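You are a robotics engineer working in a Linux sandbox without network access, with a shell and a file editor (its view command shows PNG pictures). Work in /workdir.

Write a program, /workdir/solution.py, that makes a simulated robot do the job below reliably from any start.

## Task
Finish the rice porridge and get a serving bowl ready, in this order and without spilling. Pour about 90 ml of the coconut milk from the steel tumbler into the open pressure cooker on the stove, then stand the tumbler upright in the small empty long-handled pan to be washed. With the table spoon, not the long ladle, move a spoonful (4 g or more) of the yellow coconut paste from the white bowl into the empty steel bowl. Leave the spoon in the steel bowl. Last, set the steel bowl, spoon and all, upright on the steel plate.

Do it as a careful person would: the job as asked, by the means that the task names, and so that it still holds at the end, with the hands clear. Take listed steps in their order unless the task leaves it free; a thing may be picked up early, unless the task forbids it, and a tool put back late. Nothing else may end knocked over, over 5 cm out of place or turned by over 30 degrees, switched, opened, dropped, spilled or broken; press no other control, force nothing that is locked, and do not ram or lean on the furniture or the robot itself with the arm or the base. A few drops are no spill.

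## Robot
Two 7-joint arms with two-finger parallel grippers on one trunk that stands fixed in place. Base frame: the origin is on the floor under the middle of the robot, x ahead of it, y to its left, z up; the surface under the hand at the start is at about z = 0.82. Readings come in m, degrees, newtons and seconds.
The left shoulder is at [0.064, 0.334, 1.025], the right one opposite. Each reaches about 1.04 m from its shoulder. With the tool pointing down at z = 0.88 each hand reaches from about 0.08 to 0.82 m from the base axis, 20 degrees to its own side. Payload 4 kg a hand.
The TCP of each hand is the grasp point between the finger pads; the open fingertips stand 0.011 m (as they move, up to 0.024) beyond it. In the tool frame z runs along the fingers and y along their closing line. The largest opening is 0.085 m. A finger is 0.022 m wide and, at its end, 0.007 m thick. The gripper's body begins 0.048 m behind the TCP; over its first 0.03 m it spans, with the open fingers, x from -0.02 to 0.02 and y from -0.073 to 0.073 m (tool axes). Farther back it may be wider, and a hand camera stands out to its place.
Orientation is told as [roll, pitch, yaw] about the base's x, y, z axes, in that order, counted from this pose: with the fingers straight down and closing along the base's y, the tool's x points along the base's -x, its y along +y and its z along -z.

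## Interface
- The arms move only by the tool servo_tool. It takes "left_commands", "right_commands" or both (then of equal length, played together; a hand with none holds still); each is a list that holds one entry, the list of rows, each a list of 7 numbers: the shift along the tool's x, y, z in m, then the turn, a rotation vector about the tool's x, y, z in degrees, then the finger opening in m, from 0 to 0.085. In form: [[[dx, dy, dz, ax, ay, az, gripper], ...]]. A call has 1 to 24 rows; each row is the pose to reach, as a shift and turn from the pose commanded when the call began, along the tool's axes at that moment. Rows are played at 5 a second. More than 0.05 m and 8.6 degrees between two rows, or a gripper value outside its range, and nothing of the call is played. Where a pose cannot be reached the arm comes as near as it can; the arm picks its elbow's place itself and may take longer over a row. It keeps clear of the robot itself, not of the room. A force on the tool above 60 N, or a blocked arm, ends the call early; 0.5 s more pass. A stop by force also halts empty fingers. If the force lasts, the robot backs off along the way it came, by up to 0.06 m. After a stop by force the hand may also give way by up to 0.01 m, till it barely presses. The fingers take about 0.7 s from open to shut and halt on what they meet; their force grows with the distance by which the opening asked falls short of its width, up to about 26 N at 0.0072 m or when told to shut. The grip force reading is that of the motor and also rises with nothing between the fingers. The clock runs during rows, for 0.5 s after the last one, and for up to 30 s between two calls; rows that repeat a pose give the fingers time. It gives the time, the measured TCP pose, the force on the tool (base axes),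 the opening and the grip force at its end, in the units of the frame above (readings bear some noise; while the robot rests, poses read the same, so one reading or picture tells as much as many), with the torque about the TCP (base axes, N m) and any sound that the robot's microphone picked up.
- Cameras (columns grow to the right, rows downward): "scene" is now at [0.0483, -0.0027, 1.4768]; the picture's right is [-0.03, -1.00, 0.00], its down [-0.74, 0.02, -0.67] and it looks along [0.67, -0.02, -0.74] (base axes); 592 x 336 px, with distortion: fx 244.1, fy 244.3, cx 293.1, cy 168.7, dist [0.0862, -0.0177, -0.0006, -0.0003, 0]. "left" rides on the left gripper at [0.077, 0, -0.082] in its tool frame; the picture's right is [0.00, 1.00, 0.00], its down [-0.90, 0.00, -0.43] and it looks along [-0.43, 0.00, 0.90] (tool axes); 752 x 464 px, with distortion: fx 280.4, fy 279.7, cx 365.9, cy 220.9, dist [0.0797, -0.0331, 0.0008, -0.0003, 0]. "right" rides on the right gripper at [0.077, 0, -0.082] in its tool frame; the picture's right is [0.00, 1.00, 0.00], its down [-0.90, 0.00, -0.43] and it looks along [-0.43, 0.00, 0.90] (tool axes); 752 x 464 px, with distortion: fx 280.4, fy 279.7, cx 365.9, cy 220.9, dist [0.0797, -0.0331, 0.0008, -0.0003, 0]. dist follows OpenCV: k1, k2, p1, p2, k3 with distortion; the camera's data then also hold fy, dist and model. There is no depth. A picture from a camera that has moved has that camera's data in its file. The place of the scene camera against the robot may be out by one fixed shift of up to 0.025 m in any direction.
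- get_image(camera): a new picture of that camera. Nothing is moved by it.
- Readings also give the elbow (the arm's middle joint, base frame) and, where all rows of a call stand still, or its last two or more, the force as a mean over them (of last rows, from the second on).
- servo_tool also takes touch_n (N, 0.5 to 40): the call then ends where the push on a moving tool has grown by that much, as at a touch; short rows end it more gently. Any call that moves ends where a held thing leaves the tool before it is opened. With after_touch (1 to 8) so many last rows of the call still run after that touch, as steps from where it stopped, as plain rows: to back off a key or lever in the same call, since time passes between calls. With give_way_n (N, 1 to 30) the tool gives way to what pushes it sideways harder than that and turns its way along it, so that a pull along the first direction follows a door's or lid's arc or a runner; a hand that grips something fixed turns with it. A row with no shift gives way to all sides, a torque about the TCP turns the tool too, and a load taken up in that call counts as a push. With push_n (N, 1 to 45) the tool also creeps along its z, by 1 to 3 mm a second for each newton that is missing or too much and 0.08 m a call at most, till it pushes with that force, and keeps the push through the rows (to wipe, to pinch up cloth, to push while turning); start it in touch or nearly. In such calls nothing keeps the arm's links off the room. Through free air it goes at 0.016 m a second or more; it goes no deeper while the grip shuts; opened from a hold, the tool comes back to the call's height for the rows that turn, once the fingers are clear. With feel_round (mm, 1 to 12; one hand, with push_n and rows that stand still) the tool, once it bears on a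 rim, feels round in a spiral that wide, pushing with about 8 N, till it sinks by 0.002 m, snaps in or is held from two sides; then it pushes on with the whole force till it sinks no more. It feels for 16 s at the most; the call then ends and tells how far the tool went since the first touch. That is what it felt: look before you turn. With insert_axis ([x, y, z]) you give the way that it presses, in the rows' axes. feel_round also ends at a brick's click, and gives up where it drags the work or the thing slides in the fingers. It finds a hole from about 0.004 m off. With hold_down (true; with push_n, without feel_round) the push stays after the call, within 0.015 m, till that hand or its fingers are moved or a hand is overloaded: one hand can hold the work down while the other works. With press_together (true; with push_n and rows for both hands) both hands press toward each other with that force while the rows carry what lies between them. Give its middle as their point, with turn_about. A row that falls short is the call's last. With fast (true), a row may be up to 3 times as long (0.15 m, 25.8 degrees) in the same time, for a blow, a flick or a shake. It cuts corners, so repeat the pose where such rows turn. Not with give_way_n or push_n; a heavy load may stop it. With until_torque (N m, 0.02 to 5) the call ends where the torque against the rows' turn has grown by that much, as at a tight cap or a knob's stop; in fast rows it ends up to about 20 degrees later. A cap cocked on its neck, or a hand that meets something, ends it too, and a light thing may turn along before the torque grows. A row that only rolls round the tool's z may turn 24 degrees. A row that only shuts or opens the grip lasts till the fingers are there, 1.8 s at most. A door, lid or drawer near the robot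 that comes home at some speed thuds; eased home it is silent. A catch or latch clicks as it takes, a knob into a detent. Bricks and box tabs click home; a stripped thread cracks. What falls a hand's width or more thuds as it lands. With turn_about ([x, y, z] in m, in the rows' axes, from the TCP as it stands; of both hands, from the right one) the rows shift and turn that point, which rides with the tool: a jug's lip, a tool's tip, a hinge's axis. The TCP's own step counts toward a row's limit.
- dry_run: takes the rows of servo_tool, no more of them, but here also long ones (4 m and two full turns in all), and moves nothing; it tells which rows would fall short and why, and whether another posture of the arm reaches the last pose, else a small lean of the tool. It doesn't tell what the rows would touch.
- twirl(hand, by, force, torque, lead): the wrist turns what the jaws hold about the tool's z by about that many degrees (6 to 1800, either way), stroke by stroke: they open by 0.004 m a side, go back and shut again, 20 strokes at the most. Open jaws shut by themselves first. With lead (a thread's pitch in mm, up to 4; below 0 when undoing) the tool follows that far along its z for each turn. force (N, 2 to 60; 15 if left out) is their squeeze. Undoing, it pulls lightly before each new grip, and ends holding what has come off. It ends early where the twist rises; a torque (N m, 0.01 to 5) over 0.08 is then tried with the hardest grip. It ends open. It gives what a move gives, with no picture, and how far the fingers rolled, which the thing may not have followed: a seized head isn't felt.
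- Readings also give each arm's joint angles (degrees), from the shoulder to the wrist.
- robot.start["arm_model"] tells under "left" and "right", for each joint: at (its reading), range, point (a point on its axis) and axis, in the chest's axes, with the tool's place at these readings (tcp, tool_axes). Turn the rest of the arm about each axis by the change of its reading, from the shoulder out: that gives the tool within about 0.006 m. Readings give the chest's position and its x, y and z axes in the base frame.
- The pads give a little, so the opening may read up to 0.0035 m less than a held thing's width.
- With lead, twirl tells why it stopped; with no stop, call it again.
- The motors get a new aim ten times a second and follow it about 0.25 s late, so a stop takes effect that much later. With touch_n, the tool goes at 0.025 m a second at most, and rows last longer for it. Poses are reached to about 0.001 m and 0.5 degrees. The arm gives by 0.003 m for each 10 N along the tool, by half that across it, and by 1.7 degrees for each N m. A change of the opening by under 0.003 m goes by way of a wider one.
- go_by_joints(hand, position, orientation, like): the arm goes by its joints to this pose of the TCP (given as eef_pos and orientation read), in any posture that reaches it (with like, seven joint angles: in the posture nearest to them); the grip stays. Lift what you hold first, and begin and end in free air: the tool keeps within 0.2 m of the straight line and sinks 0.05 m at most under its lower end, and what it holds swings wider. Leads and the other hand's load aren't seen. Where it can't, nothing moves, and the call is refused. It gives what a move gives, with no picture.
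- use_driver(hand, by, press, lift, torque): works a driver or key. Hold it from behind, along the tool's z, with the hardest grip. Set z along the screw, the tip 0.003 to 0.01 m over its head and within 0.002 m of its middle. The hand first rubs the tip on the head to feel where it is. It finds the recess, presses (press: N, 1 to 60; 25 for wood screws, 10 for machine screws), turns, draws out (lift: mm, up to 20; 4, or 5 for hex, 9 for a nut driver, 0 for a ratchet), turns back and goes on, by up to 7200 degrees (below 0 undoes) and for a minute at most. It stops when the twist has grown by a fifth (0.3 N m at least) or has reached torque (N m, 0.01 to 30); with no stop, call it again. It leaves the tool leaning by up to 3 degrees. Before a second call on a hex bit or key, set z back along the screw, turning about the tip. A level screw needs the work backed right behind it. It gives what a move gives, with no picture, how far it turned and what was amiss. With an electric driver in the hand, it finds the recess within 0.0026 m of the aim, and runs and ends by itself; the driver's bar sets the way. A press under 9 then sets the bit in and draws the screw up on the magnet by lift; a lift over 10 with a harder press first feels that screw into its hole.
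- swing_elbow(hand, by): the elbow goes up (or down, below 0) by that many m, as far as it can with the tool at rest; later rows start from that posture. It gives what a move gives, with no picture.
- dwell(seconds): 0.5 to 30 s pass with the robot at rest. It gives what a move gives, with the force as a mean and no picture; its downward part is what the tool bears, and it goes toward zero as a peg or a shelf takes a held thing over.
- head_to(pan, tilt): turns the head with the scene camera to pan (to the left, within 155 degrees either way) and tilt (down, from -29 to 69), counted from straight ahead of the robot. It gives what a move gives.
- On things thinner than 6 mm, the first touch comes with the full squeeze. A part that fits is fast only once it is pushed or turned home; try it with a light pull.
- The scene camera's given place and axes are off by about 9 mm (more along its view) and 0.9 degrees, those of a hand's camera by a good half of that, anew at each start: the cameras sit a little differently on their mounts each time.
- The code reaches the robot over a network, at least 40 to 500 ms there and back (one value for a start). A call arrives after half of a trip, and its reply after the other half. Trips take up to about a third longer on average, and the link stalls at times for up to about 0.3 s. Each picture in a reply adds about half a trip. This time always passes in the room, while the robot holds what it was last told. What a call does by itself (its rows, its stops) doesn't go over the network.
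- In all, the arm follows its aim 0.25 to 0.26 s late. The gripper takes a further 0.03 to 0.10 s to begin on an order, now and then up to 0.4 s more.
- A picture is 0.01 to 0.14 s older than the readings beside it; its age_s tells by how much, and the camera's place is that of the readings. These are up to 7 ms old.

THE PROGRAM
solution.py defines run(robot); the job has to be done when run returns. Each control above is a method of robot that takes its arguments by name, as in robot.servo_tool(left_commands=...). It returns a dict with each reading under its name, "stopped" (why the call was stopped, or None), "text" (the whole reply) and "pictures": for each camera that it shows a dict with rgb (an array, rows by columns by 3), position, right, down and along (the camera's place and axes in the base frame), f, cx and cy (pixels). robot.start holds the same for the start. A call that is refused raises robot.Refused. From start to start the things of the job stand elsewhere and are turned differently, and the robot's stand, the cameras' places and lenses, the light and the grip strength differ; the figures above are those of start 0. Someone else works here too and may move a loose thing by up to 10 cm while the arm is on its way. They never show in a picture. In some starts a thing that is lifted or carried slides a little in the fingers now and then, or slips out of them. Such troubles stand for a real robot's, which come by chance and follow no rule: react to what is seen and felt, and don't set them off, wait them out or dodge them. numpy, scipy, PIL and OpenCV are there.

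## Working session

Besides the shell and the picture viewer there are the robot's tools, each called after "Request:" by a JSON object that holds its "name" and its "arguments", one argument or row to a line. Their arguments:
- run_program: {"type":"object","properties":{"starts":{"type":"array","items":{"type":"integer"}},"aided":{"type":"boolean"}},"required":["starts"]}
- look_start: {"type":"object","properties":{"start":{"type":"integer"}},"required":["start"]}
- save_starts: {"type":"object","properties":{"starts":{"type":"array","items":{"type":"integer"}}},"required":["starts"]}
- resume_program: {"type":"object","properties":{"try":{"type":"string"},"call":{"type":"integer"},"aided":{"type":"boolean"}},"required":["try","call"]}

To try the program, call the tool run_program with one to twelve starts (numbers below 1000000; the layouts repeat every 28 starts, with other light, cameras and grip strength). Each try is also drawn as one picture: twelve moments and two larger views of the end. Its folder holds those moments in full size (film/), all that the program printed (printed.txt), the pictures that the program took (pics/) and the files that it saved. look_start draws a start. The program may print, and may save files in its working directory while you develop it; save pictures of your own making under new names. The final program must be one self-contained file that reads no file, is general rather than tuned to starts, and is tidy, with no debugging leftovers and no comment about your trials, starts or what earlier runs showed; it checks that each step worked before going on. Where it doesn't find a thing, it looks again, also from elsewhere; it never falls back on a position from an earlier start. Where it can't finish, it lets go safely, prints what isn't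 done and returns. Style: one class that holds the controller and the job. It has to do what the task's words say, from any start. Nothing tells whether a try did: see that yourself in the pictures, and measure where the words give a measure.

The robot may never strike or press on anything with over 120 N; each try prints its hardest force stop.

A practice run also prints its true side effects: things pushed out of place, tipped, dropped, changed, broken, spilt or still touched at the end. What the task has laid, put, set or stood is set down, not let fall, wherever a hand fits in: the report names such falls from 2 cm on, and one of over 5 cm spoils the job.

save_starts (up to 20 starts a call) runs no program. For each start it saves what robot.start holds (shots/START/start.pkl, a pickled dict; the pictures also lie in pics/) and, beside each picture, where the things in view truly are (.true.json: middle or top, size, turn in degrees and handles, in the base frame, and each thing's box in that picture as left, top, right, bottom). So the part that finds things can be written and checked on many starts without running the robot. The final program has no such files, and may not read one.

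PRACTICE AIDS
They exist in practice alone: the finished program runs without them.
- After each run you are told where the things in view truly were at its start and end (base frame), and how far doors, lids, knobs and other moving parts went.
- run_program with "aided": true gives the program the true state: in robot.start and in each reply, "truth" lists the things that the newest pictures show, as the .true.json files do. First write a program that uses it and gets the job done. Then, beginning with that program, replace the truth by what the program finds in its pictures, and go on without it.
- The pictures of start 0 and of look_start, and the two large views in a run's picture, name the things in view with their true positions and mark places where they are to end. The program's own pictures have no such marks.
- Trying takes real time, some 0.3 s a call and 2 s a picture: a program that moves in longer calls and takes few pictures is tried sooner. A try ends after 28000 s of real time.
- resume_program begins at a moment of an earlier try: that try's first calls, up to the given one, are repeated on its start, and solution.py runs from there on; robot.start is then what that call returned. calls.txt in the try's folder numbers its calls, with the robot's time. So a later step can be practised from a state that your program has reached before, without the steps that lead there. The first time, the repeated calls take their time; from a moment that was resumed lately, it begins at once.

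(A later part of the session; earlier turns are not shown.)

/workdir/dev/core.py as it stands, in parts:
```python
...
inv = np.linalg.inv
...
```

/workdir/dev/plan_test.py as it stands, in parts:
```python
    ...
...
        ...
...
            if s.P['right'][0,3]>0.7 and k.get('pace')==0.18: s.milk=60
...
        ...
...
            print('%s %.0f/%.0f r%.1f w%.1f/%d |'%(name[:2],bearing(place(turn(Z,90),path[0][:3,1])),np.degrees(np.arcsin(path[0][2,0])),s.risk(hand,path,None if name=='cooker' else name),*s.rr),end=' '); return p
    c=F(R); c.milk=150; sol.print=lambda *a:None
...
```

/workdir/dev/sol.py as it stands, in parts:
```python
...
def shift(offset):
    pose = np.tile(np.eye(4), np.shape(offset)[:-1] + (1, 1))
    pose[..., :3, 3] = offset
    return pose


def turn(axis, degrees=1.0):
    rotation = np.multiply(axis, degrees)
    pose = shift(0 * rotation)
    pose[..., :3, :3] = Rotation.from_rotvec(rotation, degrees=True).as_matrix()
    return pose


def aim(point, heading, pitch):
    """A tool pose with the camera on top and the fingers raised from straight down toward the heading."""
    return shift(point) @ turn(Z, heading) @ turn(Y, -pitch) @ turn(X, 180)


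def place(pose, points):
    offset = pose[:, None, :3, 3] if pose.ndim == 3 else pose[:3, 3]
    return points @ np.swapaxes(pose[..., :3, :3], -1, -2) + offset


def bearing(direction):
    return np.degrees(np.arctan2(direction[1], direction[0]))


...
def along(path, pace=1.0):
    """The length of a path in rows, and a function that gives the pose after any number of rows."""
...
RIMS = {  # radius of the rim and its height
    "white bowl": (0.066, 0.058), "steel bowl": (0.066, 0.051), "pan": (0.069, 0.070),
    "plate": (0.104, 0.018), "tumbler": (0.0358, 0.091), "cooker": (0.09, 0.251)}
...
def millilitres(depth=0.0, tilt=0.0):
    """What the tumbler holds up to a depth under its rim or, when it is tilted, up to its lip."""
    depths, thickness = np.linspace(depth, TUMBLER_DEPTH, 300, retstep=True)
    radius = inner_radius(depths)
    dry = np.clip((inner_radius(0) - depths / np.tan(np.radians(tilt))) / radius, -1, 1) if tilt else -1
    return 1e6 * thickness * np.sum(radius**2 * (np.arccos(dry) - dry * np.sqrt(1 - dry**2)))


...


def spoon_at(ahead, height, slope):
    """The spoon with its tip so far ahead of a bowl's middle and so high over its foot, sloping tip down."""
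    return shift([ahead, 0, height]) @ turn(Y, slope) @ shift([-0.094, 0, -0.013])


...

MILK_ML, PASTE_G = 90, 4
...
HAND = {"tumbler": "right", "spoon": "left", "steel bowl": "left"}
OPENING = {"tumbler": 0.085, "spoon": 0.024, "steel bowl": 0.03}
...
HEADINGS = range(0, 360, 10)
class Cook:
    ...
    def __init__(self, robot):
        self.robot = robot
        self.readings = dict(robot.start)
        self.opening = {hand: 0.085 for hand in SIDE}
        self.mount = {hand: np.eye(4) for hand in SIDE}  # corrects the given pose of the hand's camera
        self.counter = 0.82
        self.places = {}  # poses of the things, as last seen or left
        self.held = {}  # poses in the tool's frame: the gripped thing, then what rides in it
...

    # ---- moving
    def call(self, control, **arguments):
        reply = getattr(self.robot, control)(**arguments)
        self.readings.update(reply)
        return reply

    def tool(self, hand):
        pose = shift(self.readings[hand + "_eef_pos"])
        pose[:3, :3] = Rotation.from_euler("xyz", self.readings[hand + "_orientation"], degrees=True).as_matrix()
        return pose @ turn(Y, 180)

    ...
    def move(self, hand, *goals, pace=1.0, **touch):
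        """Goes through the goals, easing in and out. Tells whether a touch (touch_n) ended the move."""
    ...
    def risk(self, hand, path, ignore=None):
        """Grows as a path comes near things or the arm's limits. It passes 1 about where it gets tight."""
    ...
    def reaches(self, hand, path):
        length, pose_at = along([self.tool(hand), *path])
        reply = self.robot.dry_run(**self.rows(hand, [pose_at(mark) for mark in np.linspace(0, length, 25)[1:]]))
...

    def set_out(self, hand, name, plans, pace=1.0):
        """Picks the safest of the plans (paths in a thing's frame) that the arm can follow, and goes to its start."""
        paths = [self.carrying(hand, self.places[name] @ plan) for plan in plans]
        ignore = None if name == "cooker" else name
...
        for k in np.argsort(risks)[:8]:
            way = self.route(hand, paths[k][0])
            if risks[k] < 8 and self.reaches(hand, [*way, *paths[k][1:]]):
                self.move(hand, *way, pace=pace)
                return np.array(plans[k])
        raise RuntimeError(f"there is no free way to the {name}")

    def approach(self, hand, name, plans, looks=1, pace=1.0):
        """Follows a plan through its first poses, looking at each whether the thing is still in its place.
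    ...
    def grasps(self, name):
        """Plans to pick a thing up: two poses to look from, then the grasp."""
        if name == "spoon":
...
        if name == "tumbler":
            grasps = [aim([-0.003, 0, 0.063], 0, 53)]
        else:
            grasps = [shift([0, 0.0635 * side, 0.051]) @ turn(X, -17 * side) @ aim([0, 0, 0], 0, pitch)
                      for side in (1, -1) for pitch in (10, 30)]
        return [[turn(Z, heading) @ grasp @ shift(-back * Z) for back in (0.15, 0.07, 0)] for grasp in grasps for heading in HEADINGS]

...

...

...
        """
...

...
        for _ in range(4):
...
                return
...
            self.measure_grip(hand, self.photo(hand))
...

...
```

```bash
        _, above, down = self.approach(hand, base, plans, pace=0.6)
        self.move(hand, above, pace=0.5)
        if self.move(hand, shift(0.02 * Z) @ down, pace=0.15, touch_n=3):
            raise RuntimeError(f"the {name} met something over the {base}")
        self.touch_down(hand, down, 2.5, f"the {base}")
        self.release(hand)
        self.places[name] = shift([*self.places[name][:2, 3], self.counter + floor])
        self.move(hand, self.tool(hand) @ shift(-0.08 * Z))
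        view = self.look(hand)
        for thing in (name, base):
            if not self.spot(thing, [view], 0.015):
                self.look_for(hand, thing)
        if norm((self.places[name] - self.places[base])[:2, 3]) > leeway:
            raise RuntimeError(f"the {name} does not stand on the {base}")

    def park(self, hand):
        self.move(hand, *self.route(hand, aim([0.33, 0.47 * SIDE[hand], 1.16], 10 * SIDE[hand], 24)))

    # ---- the steps

    def survey(self):
        self.places = {}
        views = {hand: [] for hand in SIDE}
        for hand in SIDE:
            self.unwind(hand)
        for hand, side in SIDE.items():
            for x, y, z, heading, pitch in ((0.46, 0.3, 1.18, 0, 24), (0.5, 0.16, 1.18, 65, 28),
                                            (0.57, 0.17, 1.26, -20, 52), (0.44, 0.34, 1.15, -70, 35)):
                self.move(hand, aim([x, y * side, z], heading * side, pitch))
                views[hand].append(self.look(hand))
            self.move(hand, aim([0.33, 0.47 * side, 1.16], 10 * side, 24))
        self.calibrate(views)
        missing = [name for name in OUTLINES if not self.spot(name, views["left"] + views["right"])]
        if missing:
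            raise RuntimeError("not found: " + ", ".join(missing))

    def pours(self, tilt):
        """Plans that tip the tumbler sideways, where the pads bear its weight, with its lip over the cooker."""
        toward = place(turn(Z, 78), X)
        lip = RIMS["tumbler"][0] * toward + RIMS["tumbler"][1] * Z
        near = inv(self.places["cooker"])[:3, :3] @ [-0.93, -0.36, 0]
        return [[shift(short * near + (0.315 + 0.001 * max(0, 55 - angle)) * Z) @ turn(Z, heading)
                 @ turn(np.cross(Z, toward), angle) @ shift(-lip) for angle in np.linspace(0, tilt, 9)]
                for short in (0.03, 0.04) for heading in HEADINGS]

    def pour_milk(self):
        hand = HAND["tumbler"]
        self.pick_up("tumbler")
        for _ in range(4):
            if self.milk is None:
                raise RuntimeError("the milk's level is not to be seen")
            self.milk_at_first = self.milk_at_first or self.milk
            poured = self.milk_at_first - self.milk
            if poured > MILK_ML - 9:
                print(f"Poured {poured:.0f} ml of coconut milk.")
                return
            keep = max(self.milk_at_first - MILK_ML, 15)
            tilt = brentq(lambda tilt: millilitres(tilt=tilt) - keep, 1, 89) + 2.4
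            path = self.approach(hand, "cooker", self.pours(tilt), pace=0.6)
            self.move(hand, *path[:5], pace=0.6)
            self.move(hand, *path[5:], pace=0.25)
            self.call("dwell", seconds=5)
            self.move(hand, *path[-2::-1], pace=0.6)
            aside = shift([0.5, 0.25 * SIDE[hand], self.counter + 0.22]) @ turn(Z, -20 * SIDE[hand])
            self.move(hand, *self.route(hand, self.carrying(hand, aside)), pace=0.6)
            self.measure_grip(hand, self.photo(hand))
        raise RuntimeError("too little milk has run out")

    def stand_tumbler(self):
        self.stand_on("tumbler", "pan", 0.005, 0.035)
        self.park(HAND["tumbler"])

    def move_paste(self):
        hand = HAND["spoon"]
        self.pick_up("spoon")
        scoop = [spoon_at(*tip) for tip in (
            (0.1, 0.13, 0), (-0.02, 0.09, 30), (-0.02, 0.036, 48), (-0.015, 0.011, 46), (0.005, 0.01, 37),
            (0.028, 0.012, 29), (0.04, 0.021, 23), (0.047, 0.033, 16), (0.04, 0.075, 0), (0.04, 0.09, 0))]
        empty = [spoon_at(*tip) for tip in (
            (0.09, 0.1, 0), (0.03, 0.085, 0), (0.015, 0.055, 20), (0, 0.03, 40), (-0.008, 0.03, 60), (-0.015, 0.03, 78))]
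        for _ in range(3):
            path = self.approach(hand, "white bowl", [turn(Z, heading) @ scoop for heading in HEADINGS])
            self.move(hand, *path[1:3], pace=0.7)
            self.move(hand, *path[3:], pace=0.3)
            self.call("dwell", seconds=4)
            plans = [turn(Z, heading) @ [*empty, shift(side * 0.07 * Y) @ empty[0]] for side in (1, -1) for heading in HEADINGS]
            path = self.approach(hand, "steel bowl", plans, pace=0.5)
            self.move(hand, *path[1:-1], pace=0.6)
            self.call("dwell", seconds=3)
            self.move(hand, *path[-3:0:-1], path[-1], pace=0.8)
            grams = self.paste_in_bowl(self.look(hand))
            if grams > 1.15 * PASTE_G:
                print(f"Moved about {grams:.0f} g of coconut paste.")
                return
        raise RuntimeError("too little paste has come into the steel bowl")

    def leave_spoon(self):
        hand = HAND["spoon"]
        self.pick_up("spoon")
        lay = [spoon_at(0.09, 0.1, 0), spoon_at(0.032, 0.06, 24), spoon_at(0.032, 0.022, 25), spoon_at(0.032, 0.008, 25)]
        path = self.approach(hand, "steel bowl", [turn(Z, heading) @ lay for heading in HEADINGS])
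        self.move(hand, *path[1:3], pace=0.5)
        self.move(hand, path[3], pace=0.06, touch_n=1.5)
        self.release(hand)
        self.look(hand)

    def serve_bowl(self):
        self.stand_on("steel bowl", "plate", 0.002, 0.03)
        self.park(HAND["steel bowl"])

    def back_off(self):
        """After trouble, lifts whichever hand is low. Empty fingers open first."""
        for hand in SIDE:
            if not self.load(hand) and self.opening[hand] == 0:
                self.fingers(hand, min(0.085, self.readings[hand + "_gripper_width"] + 0.025))
            if self.tool(hand)[2, 3] < self.counter + 0.13:
                self.move(hand, shift(0.05 * Z) @ self.tool(hand), pace=0.4)

    def let_go(self):
        """Sets down what is held where it was picked up, and takes the hands clear."""
        for hand in SIDE:
            if name := self.load(hand):
                down = self.carrying(hand, self.places[name])
                self.move(hand, *self.route(hand, shift(0.08 * Z) @ down), pace=0.5)
                self.move(hand, shift(-0.015 * Z) @ down, pace=0.1, touch_n=2)
                self.release(hand)
            if self.places:
                self.park(hand)

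    def attempt(self, action):
        try:
            action()
        except (RuntimeError, self.robot.Refused) as trouble:
            print(f"Trouble: {trouble}.")
            return False
        return True

    def work(self):
        steps = [("find the things", self.survey),
                 ("pour the coconut milk into the cooker", self.pour_milk),
                 ("stand the tumbler in the pan", self.stand_tumbler),
                 ("move a spoonful of paste into the steel bowl", self.move_paste),
                 ("leave the spoon in the steel bowl", self.leave_spoon),
                 ("set the steel bowl on the plate", self.serve_bowl)]
        for number, (_, step) in enumerate(steps):
            for _ in range(4):
                if self.attempt(step):
                    break
                self.attempt(self.back_off)
            else:
                self.attempt(self.let_go)
                print("Not done: " + "; ".join(name for name, _ in steps[number:]) + ".")
                return
        print("The job is done.")


def run(robot):
    Cook(robot).work()
E
cat > dev/log.py <<'E'


# ---- development only
import pickle, traceback
np.set_printoptions(precision=3,suppress=True,linewidth=200)
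_LOG=open('log.txt','w'); _P=[]
def _log(*a): print(*a,file=_LOG,flush=True)
def _truth(c,L):
    for t in L or []:
        if 'centre' not in t or 'yaw' not in t: continue
        p=np.array(t['centre']); n=t['name']
        k={'tumbl':'tumbler','press':'cooker','milk ':'pan','white':'white bowl'}.get(n[:5],n).replace('steel plate','plate')
        if k=='pan': p=p-place(turn(Z,t['yaw']),np.array([0.0752,-0.0038,0]))
        if k=='cooker': p=p+[0.058,-0.009,0]
        c.T[k]=(p,t['yaw'],t['tilt'])
class Dev(Cook):
    T={}; milk=None
    def call(s,control,**a):
        r=super().call(control,**a); s.n=getattr(s,'n',0)+1
        if control=='get_image':
            _truth(s,r.get('truth')); h=a['camera']; pic=dict(r['pictures'][h]); pic['rgb']=cv2.imencode('.png',pic['rgb'])[1]
            _P.append(dict(hand=h,pic=pic,T=dict(s.T),tool=s.tool(h),width=s.readings[h+'_gripper_width'],mount=s.mount[h],held=dict(s.held),places=dict(s.places),counter=s.counter,time=s.readings['time'],where=[f.name for f in traceback.extract_stack()][-8:-1]))
            _log('%.0f'%s.readings['time'],'pic',len(_P)-1,h,'call',s.n)
        elif r.get('stopped'): _log('%.0f'%s.readings['time'],'stop',r['stopped'][:70],[s.readings[h+k] for h in SIDE if h+'_commands' in a for k in('_eef_pos','_force','_gripper_width')])
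        if 'sound' in r.get('text','') : _log('   SOUND',[l for l in r['text'].split('\n') if 'sound' in l])
        return r
    def reaches(s,hand,path):
        s.n+=1; ok=super().reaches(hand,path)
        if not ok: _log('   dry_run says no')
        return ok
    def spot(s,name,views,reach=None):
        ok=super().spot(name,views,reach); P=s.places[name] if ok else s.seen[2]; t=s.T.get(name)
        _log('   spot',name,len(views),reach,ok,'%.2f'%s.seen[1],P[:2,3],'%.0f'%bearing(P[:3,0]),'' if t is None else 'err %s yaw %.0f'%((P[:2,3]-t[0][:2])*1000,t[1]))
        return ok
    def measure_grip(s,hand,view):
        n=s.load(hand); g=s.held[n]; super().measure_grip(hand,view); d=between(g,s.held[n]); P=s.tool(hand)@s.held[n]; t=s.T.get(n)
        _log('   grip',n,d[0]*1000,d[1],'w %.4f'%s.readings[hand+'_gripper_width'],'milk %s'%(s.milk and round(s.milk,1)) if n=='tumbler' else '','' if t is None else 'err %s tilt %d/%.0f'%((place(P,Z*{'tumbler':0.046,'spoon':0.009,'steel bowl':0.025}[n])-t[0])*1000,t[2],np.degrees(np.arccos(min(1,P[2,2])))))
    def set_out(s,hand,name,plans,pace=1.0):
        p=super().set_out(hand,name,plans,pace); path=s.carrying(hand,s.places[name]@p)
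        _log('%.0f'%s.readings['time'],'at',name,'heading %.0f'%bearing(place(turn(Z,90),path[-1][:3,1])),'risk %.2f'%s.risk(hand,path,None if name=='cooker' else name),s.readings[hand+'_joint angles'])
        return p
    def paste_in_bowl(s,v):
        g=super().paste_in_bowl(v); _log('   paste %.1f'%g); return g
    def calibrate(s,v):
        super().calibrate(v); _log('   counter %.4f'%s.counter)
    def attempt(s,action):
        def f():
            try: action()
            except Exception as e: _log('%.0f'%s.readings['time'],'TROUBLE',e,'call',s.n); raise
        _log('%.0f'%s.readings['time'],'==',action.__name__,'call',getattr(s,'n',0)); return super().attempt(f)
def run(robot):
    c=Dev(robot)
    try: c.work()
    finally: pickle.dump(_P,open('pics.pkl','wb'))
E
cat > dev/plan_test.py <<'E'
import sys,pickle,time
from sol import *
import sol
np.set_printoptions(precision=2,suppress=True,linewidth=200)
L=pickle.load(open('out/layouts.pkl','rb'))
import glob,re
for s in map(int,sys.argv[1:]):
    d=pickle.load(open(f'shots/{s}/start.pkl','rb'))
    class R: start=d; Refused=KeyError
    class F(Cook):
        P={}; milk=150
        def tool(s,h): return s.P[h]
        def call(s,*a,**k): pass
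        def reaches(s,*a): return True
        def photo(s,h): pass
        def look(s,h): pass
        def spot(s,*a): return True
        def check_grip(s,h): pass
        def measure_grip(s,*a): pass
        def paste_in_bowl(s,v): return 8
        def touch_down(s,h,g,*a): s.P[h]=g
        def fingers(s,h,w): s.readings[h+'_gripper_width']=w or (0.066 if h=='right' else 0.008)
        def move(s,h,*g,**k):
            if s.P['right'][0,3]>0.7 and k.get('pace')==0.25: s.milk=60
            s.P[h]=g[-1]
        def route(s,h,g):
            w=super().route(h,g); s.rr=(s.risk(h,[s.P[h],*w]),along([s.P[h],*w])[0]); return w
        def set_out(s,hand,name,plans,pace=1.0):
            p=super().set_out(hand,name,plans,pace); path=s.carrying(hand,s.places[name]@p)
            print('%s %.0f r%.1f w%.1f/%d |'%(name[:2],bearing(place(turn(Z,90),path[0][:3,1])),s.risk(hand,path,None if name=='cooker' else name),*s.rr),end=' '); return p
    c=F(R); sol.print=lambda *a:None
    for n,t in L[s].items():
        k={'tumbl':'tumbler','press':'cooker','milk ':'pan','white':'white bowl'}.get(n[:5],n).replace('steel plate','plate')
        if k not in OUTLINES: continue
        p=np.array([*t['centre'][:2],0.82]); yaw=t['yaw']
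        if k=='pan': p=p-place(turn(Z,t['yaw']),np.array([0.0752,-0.0038,0]))
        if k=='cooker': p=p+[0.058,-0.009,0]; yaw=157
        c.places[k]=shift(p)@turn(Z,yaw if k in('pan','cooker','spoon') else 0)
    for h,sd in SIDE.items(): c.P[h]=aim([0.33,0.47*sd,1.16],10*sd,24)
    print(s,end=': '); t=time.time()
    try:
        for f in(c.pour_milk,c.stand_tumbler,c.move_paste,c.leave_spoon,c.serve_bowl): f()
    except RuntimeError as e: print('FAIL',e,end='')
    print('%.0fs'%(time.time()-t))
E
python3 dev/plan_test.py 0 1 2 3 4 5 6 7 8 9 > out/p1.txt & python3 dev/plan_test.py 10 11 12 13 14 15 16 17 18 19 > out/p2.txt; wait; cat out/p1.txt out/p2.txt
```

```text
{'stopped': None, 'text': 'right hand would fall short: row 2 (row 2: joint 4 at its end (1 is at the shoulder); short by 0.61 m and 0.0 degrees; no clear posture reaches the last pose from here)', 'right hand would fall
stopped stopped in row 21 (right hand): the force on the tool changed by as much as was asked; the commanded pose now lies on the row's line, as far along as the tool got
stopped in row 21 (right hand): the force on the tool changed by as much as was asked; the commanded pose now lies on the row's line, as far along as the tool got
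stopped in row 22 (right hand): the force on the tool changed by as much as was asked; the commanded pose now lies on the row's line, as far along as the tool got
stopped in row 9 (left hand): the force on the tool changed by as much as was asked; the commanded pose now lies on the row's line, as far along as the tool got
stopped in row 7 (left hand): the force on the tool changed by as much as was asked; the commanded pose now lies on the row's line, as far along as the tool got
stopped in row 8 (left hand): the force on the tool changed by as much as was asked; the commanded pose now lies on the row's line, as far along as the tool got
stopped in row 9 (left hand): the force on the tool changed by as much as was asked; the commanded pose now lies on the row's line, as far along as the tool got
stopped in row 7 (left hand): the force on the tool changed by as much as was asked; the commanded pose now lies on the row's line, as far along as the tool got
stopped in row 12 (left hand): the force on the tool changed by as much as was asked; the commanded pose now lies on the row's line, as far along as the tool got
{'stopped': None, 'text': 'right hand would fall short: row 2 (row 2: joint 4 at its end (1 is at the shoulder); short by 0.61 m and 0.0 degrees; no clear posture reaches the last pose from here)', 'right hand would fall short': 'row 2 (row 2: joint 4 at its end (1 is at the shoulder); short by 0.61 m and 0.0 degrees; no clear posture reaches the last pose from here)', 'truth': [{'name': 'tumbler 
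0: tu 50 r0.0 w0.1/8 | co 37 r0.7 w0.0/9 | pa -88 r0.5 w0.2/13 | sp 42 r0.5 w0.2/9 | wh -60 r0.1 w0.3/14 | st -30 r0.3 w0.2/7 | st -30 r0.1 w0.1/1 | st -30 r0.1 w0.0/2 | pl 0 r0.0 w0.0/11 | 8s
1: tu -0 r0.0 w0.0/10 | co 27 r7.6 w3.2/8 | pa -92 r0.9 w0.2/14 | FAIL there is no free way to the spoon3s
2: tu 110 r0.2 w0.1/15 | co 27 r7.6 w3.2/13 | pa -80 r0.2 w0.2/12 | sp -79 r0.3 w0.0/11 | wh -30 r0.0 w0.1/6 | st -60 r0.1 w0.2/10 | st 10 r0.0 w0.0/8 | st 20 r0.1 w0.0/3 | pl -50 r0.0 w0.0/14 | 5s
3: tu 10 r0.0 w0.0/10 | FAIL there is no free way to the cooker6s
4: tu 10 r0.0 w0.0/11 | co 37 r2.4 w1.4/9 | pa -96 r0.8 w0.3/14 | sp 87 r0.6 w0.3/9 | wh -40 r0.0 w0.5/15 | st 80 r0.2 w0.2/17 | st 0 r0.0 w0.1/12 | st -10 r0.1 w0.0/3 | pl -20 r0.0 w0.0/13 | 6s
5: tu -0 r0.0 w0.1/13 | co 27 r7.6 w3.1/9 | pa -43 r0.1 w0.1/9 | sp 110 r0.7 w0.5/12 | wh -20 r0.0 w0.6/16 | st 60 r0.1 w0.2/12 | st -0 r0.0 w0.1/7 | st -10 r0.1 w0.0/3 | pl -20 r0.0 w0.0/8 | 5s
6: tu 10 r0.0 w0.0/11 | co 27 r7.6 w3.1/9 | pa -75 r0.2 w0.2/11 | sp 92 r0.5 w0.3/10 | wh -60 r0.1 w0.4/20 | st -40 r0.1 w0.2/9 | st -0 r0.0 w0.1/5 | st -10 r0.1 w0.0/3 | pl -60 r0.0 w0.0/14 | 5s
7: tu -10 r0.0 w0.0/8 | co 27 r0.7 w0.3/10 | pa -44 r0.2 w0.1/9 | sp 70 r0.5 w0.3/11 | wh -30 r0.0 w0.4/12 | st 30 r0.2 w0.2/9 | st -50 r0.1 w0.1/15 | st -50 r0.1 w0.0/2 | pl 0 r0.0 w0.0/9 | 5s
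8: tu 30 r0.0 w0.0/13 | FAIL there is no free way to the cooker7s
9: tu -50 r0.2 w0.2/12 | co 37 r2.4 w1.4/13 | pa -70 r0.2 w0.1/11 | sp 106 r1.1 w1.0/12 | wh -50 r0.1 w0.9/19 | st 70 r0.2 w0.2/20 | st 50 r0.0 w0.1/2 | st 60 r0.1 w0.0/3 | pl -50 r0.0 w0.0/17 | 7s
10: tu 40 r0.1 w0.0/11 | co 27 r3.6 w1.8/13 | pa -86 r0.8 w0.1/13 | sp 80 r0.5 w0.3/8 | wh -70 r0.1 w0.4/20 | st 60 r0.1 w0.2/18 | st -10 r0.0 w0.1/8 | st -0 r0.1 w0.0/3 | pl -30 r0.0 w0.0/10 | 7s
11: tu -10 r0.2 w0.3/8 | co 27 r0.9 w0.1/9 | pa 64 r0.3 w0.1/8 | sp -110 r0.5 w0.3/15 | wh -0 r0.0 w0.4/13 | st -60 r0.2 w0.2/9 | st -20 r0.0 w0.1/5 | st -10 r0.1 w0.0/3 | pl -50 r0.0 w0.0/9 | 5s
12: tu 110 r0.3 w0.1/15 | FAIL there is no free way to the cooker5s
13: tu -10 r0.0 w0.1/9 | co 27 r0.7 w0.0/9 | pa 88 r0.9 w0.4/8 | sp -105 r0.5 w0.2/14 | wh -30 r0.0 w0.2/9 | st -30 r0.2 w0.2/14 | st 60 r0.1 w0.1/16 | st 60 r0.1 w0.0/2 | pl -60 r0.0 w0.0/15 | 4s
14: tu -0 r0.0 w0.1/11 | co 27 r7.6 w3.1/9 | pa -74 r0.2 w0.2/11 | sp -99 r0.3 w0.0/13 | wh -30 r0.1 w0.1/8 | st -50 r0.1 w0.2/7 | st 20 r0.0 w0.0/8 | st 10 r0.1 w0.0/3 | pl -50 r0.0 w0.0/16 | 4s
15: tu -0 r0.0 w0.0/9 | co 27 r0.9 w0.9/12 | pa -78 r0.3 w0.1/12 | FAIL there is no free way to the spoon2s
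16: tu 50 r0.0 w0.1/9 | co 27 r3.6 w1.8/9 | pa -95 r0.2 w0.2/14 | sp 86 r0.5 w0.3/9 | wh -30 r0.0 w0.4/14 | st 70 r0.1 w0.2/14 | st -0 r0.0 w0.1/8 | st 10 r0.1 w0.0/3 | pl -80 r0.0 w0.0/11 | 6s
17: tu -0 r0.0 w0.1/13 | co 27 r7.6 w3.1/9 | pa -66 r0.2 w0.1/10 | sp -105 r0.5 w0.3/14 | wh -20 r0.0 w0.4/10 | st -80 r0.1 w0.2/9 | st -0 r0.0 w0.1/10 | st -10 r0.1 w0.0/3 | pl -20 r0.0 w0.0/9 | 6s
18: tu 20 r0.1 w0.2/12 | co 27 r0.9 w0.1/11 | pa -70 r0.3 w0.1/11 | sp -96 r0.3 w0.0/13 | wh 20 r0.1 w0.1/15 | st 70 r0.4 w0.3/8 | st -40 r0.2 w0.3/19 | st -40 r0.1 w0.0/2 | pl -70 r0.0 w0.0/13 | 5s
19: tu 50 r0.0 w0.1/13 | co 27 r0.9 w0.1/9 | pa -70 r0.3 w0.1/11 | sp 126 r1.3 w1.2/14 | wh -40 r0.0 w1.3/20 | st -30 r0.2 w0.2/9 | st -30 r0.1 w0.1/1 | st -30 r0.1 w0.0/2 | pl 0 r0.0 w0.0/12 | 5s
```

```bash
cd /workdir && python3 - <<'E'
s=open('dev/sol.py').read()
def rep(a,b):
    global s
    assert s.count(a)==1,(s.count(a),a)
    s=s.replace(a,b)
rep('''        return "fall short" not in reply["text"]
''','''        return not reply.get(f"{hand} hand would fall short")
''')
rep('''        risks = [self.risk(hand, path, ignore) for path in paths]
        for k in np.argsort(risks)[:8]:
''','''        risks = [self.risk(hand, path, ignore) + 0.03 * along([self.tool(hand), path[0]])[0] for path in paths]
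        for k in np.argsort(risks)[:8]:
''')
rep('''            grasp = aim([-0.04, 0, 0.026], 0, 36)
            return [[shift(height * Z) @ grasp for height in (0.15, 0.05, 0)]]
''','''            plans = [[aim([-0.041, 0, 0.026 + height], 0, pitch) for height in (0.15, 0.05, 0)] for pitch in (36, 28, 20, 12, 4)]
            return [plan for plan in plans if self.risk(HAND[name], self.places[name] @ plan, name) < 1][:1] or plans
''')
a=s.index('    def pours(self, tilt):'); b=s.index('    def pour_milk')
s=s[:a]+'''    def pours(self, onset, tilt):
        """Plans that tip the tumbler sideways, where the pads bear its weight.

        The lip comes forward and down as the tumbler tips, and is over the cooker before the milk reaches it.
        """
        toward = place(turn(Z, 78), X)
        lip = RIMS["tumbler"][0] * toward + RIMS["tumbler"][1] * Z
        near = inv(self.places["cooker"])[:3, :3] @ [-0.93, -0.36, 0]
        angles = np.r_[np.linspace(0, onset - 4, 4), np.linspace(onset + 4, tilt, 4)]
        lips = [(0.035 + 0.002 * max(0, onset + 4 - angle)) * near + (0.315 + 0.001 * max(0, 55 - angle)) * Z for angle in angles]
        tipped = turn(np.outer(angles, np.cross(Z, toward))) @ shift(-lip)
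        return [shift(np.array(lips)) @ turn(Z, heading) @ tipped for heading in HEADINGS]

'''+s[b:]
rep('''            keep = max(self.milk_at_first - MILK_ML, 15)
            tilt = brentq(lambda tilt: millilitres(tilt=tilt) - keep, 1, 89) + 2.4
            path = self.approach(hand, "cooker", self.pours(tilt), pace=0.6)
            self.move(hand, *path[:5], pace=0.6)
            self.move(hand, *path[5:], pace=0.25)
            self.call("dwell", seconds=5)
            self.move(hand, *path[-2::-1], pace=0.6)
''','''            plans = self.pours(tilt_holding(self.milk), tilt_holding(self.milk_at_first - MILK_ML) + LIP_LAG)
            path = self.approach(hand, "cooker", plans, pace=0.6)
            self.move(hand, *path[1:4], pace=0.6)
            self.move(hand, *path[4:], pace=0.18)
            self.call("dwell", seconds=5)
            self.move(hand, *path[-2:3:-1], pace=0.6)
            self.move(hand, *path[3::-1], pace=0.6)
''')
rep('''def spoon_at(''','''def tilt_holding(volume):
    """The tilt at which so many millilitres stand level with the tumbler's lip."""
    return brentq(lambda tilt: millilitres(tilt=tilt) - np.clip(volume, 15, 240), 1, 89)


def spoon_at(''')
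rep('''MILK_ML, PASTE_G = 90, 4
''','''MILK_ML, PASTE_G = 90, 4
LIP_LAG = 2.4  # the milk stands a little over the lip before it runs, which takes this much more tilt
''')
rep('''        self.milk_at_first = None
''','''        self.milk = self.milk_at_first = None  # millilitres in the tumbler
''')
open('dev/sol.py','w').write(s)
t=open('dev/plan_test.py').read().replace("k.get('pace')==0.25","k.get('pace')==0.18").replace("c=F(R);","c=F(R); c.milk=150;").replace("print('%s %.0f r","print('%s %.0f/%.0f r").replace("bearing(place(turn(Z,90),path[0][:3,1])),","bearing(place(turn(Z,90),path[0][:3,1])),np.degrees(np.arcsin(path[0][2,0])),")
open('dev/plan_test.py','w').write(t)
E
python3 dev/plan_test.py 0 1 2 3 4 5 6 7 8 9 > out/p1.txt & python3 dev/plan_test.py 10 11 12 13 14 15 16 17 18 19 > out/p2.txt; wait; cat out/p1.txt out/p2.txt | sed 's/ w0\.[0-4]\/[0-9]*//g'
```

```text
0: tu 50/53 r0.0 | co 37/53 r0.7 | pa -38/53 r0.5 | sp 42/36 r0.5 | wh 10/36 r0.1 | st 60/36 r0.3 | st 60/36 r0.1 | st 60/10 r0.1 | pl -30/10 r0.0 | 5s
1: tu 10/53 r0.0 | co 47/53 r2.6 | pa -92/53 r0.9 | sp -47/20 r0.9 | wh -70/20 r0.0 | st -60/20 r0.1 | st -50/20 r0.0 | st -50/10 r0.1 | pl -40/10 r0.0 | 6s
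2: tu 60/53 r0.2 | co 47/53 r2.6 | pa -50/53 r0.2 | sp -79/36 r0.3 | wh -60/36 r0.0 | st -60/36 r0.1 | st -50/36 r0.0 | st -50/10 r0.1 | pl -130/10 r0.0 | 5s
3: tu 50/53 r0.0 | co 47/53 r6.3 w0.5/8 | pa -57/53 r0.2 | sp -34/20 r0.1 | wh -70/20 r0.0 | st -70/20 r0.1 | st -60/20 r0.0 | st -60/10 r0.1 | pl -120/10 r0.0 | 7s
4: tu 20/53 r0.0 | co 47/53 r0.8 | pa -96/53 r0.8 | sp 87/36 r0.6 | wh 50/36 r0.1 | st 80/36 r0.2 | st 70/36 r0.1 | st 70/10 r0.1 | pl -20/10 r0.0 | 7s
5: tu 10/53 r0.0 | co 47/53 r2.6 | pa -33/53 r0.2 | sp 110/36 r0.7 w0.5/12 | wh 60/36 r0.1 w0.5/6 | st 60/36 r0.1 | st 50/36 r0.0 | st 50/10 r0.1 | pl -10/10 r0.0 | 6s
6: tu 50/53 r0.0 | co 47/53 r2.6 | pa -45/53 r0.2 | sp 92/36 r0.5 | wh 40/36 r0.2 | st 70/36 r0.1 | st 60/36 r0.1 | st 60/10 r0.1 | pl -40/10 r0.0 | 5s
7: tu -10/53 r0.0 | co 27/53 r0.7 | pa -44/53 r0.2 | sp 70/36 r0.5 | wh 30/36 r0.1 | st 30/36 r0.2 | st 30/36 r0.1 | st 30/10 r0.1 | pl -40/10 r0.0 | 6s
8: tu 50/53 r0.0 | co 47/53 r6.3 w0.5/9 | pa 83/53 r0.8 | sp 23/36 r0.2 | wh 20/36 r0.0 | st -40/36 r0.1 | st -30/36 r0.1 | st -30/10 r0.1 | pl -110/10 r0.0 | 6s
9: tu 60/53 r0.2 | co 47/53 r0.8 | pa -50/53 r0.3 | sp 106/28 r0.8 w0.6/12 | wh 60/28 r0.1 w0.6/5 | st 80/28 r0.2 | st 70/28 r0.0 | st 70/10 r0.1 | pl -40/10 r0.0 | 5s
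10: tu 40/53 r0.1 | co 37/53 r1.1 | pa -86/53 r0.8 | sp 80/36 r0.6 | wh 30/36 r0.2 | st 60/36 r0.1 | st 50/36 r0.0 | st 50/10 r0.1 | pl -20/10 r0.0 | 5s
11: tu -10/53 r0.2 | co 47/53 r0.7 | pa 54/53 r0.3 | sp -110/36 r0.5 | wh -60/36 r0.1 | st -60/36 r0.2 | st -50/36 r0.1 | st -50/10 r0.1 | pl -110/10 r0.0 | 6s
12: tu 110/53 r0.3 | co 47/53 r6.3 w0.5/10 | pa -68/53 r0.3 | sp -150/36 r0.9 w0.9/20 | wh -100/36 r0.1 w0.8/6 | st -50/36 r0.1 | st -40/36 r0.1 | st -40/10 r0.1 | pl -120/10 r0.0 | 8s
13: tu -10/53 r0.0 | co 27/53 r0.7 | pa 88/53 r0.9 | sp -105/36 r0.5 | wh -70/36 r0.0 | st -30/36 r0.2 | st -30/36 r0.1 | st -30/10 r0.1 | pl -40/10 r0.0 | 6s
14: tu 40/53 r0.0 | co 47/53 r2.6 | pa -44/53 r0.2 | sp -99/36 r0.3 | wh -50/36 r0.1 | st -50/36 r0.1 | st -40/36 r0.0 | st -40/10 r0.1 | pl -130/10 r0.0 | 4s
15: tu -0/53 r0.0 | co 47/53 r0.7 w0.8/11 | pa -68/53 r0.3 | sp -32/20 r0.3 | wh -0/20 r0.0 | st -60/20 r0.1 | st -50/20 r0.0 | st -50/10 r0.1 | pl -50/10 r0.0 | 5s
16: tu 50/53 r0.0 | co 37/53 r1.1 | pa -85/53 r0.2 | sp 86/36 r0.5 | wh 50/36 r0.1 | st 70/36 r0.1 | st 60/36 r0.1 | st 60/10 r0.1 | pl -30/10 r0.0 | 5s
17: tu 20/53 r0.0 | co 47/53 r2.6 | pa -56/53 r0.2 | sp -105/36 r0.5 | wh -50/36 r0.0 | st -80/36 r0.1 | st -70/36 r0.1 | st -70/10 r0.1 | pl -120/10 r0.0 | 6s
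18: tu 20/53 r0.1 | co 47/53 r0.7 | pa -60/53 r0.3 | sp -96/36 r0.3 | wh -60/36 r0.1 | st -40/36 r0.4 | st -40/36 r0.2 | st -40/10 r0.1 | pl -40/10 r0.0 | 4s
19: tu 50/53 r0.0 | co 47/53 r0.7 | pa -60/53 r0.3 | sp 126/4 r1.1 w0.9/14 | wh 70/4 r0.1 w1.0/7 | st 100/4 r0.0 | st 90/4 r0.0 | st 90/10 r0.1 | pl -20/10 r0.0 | 7s
```

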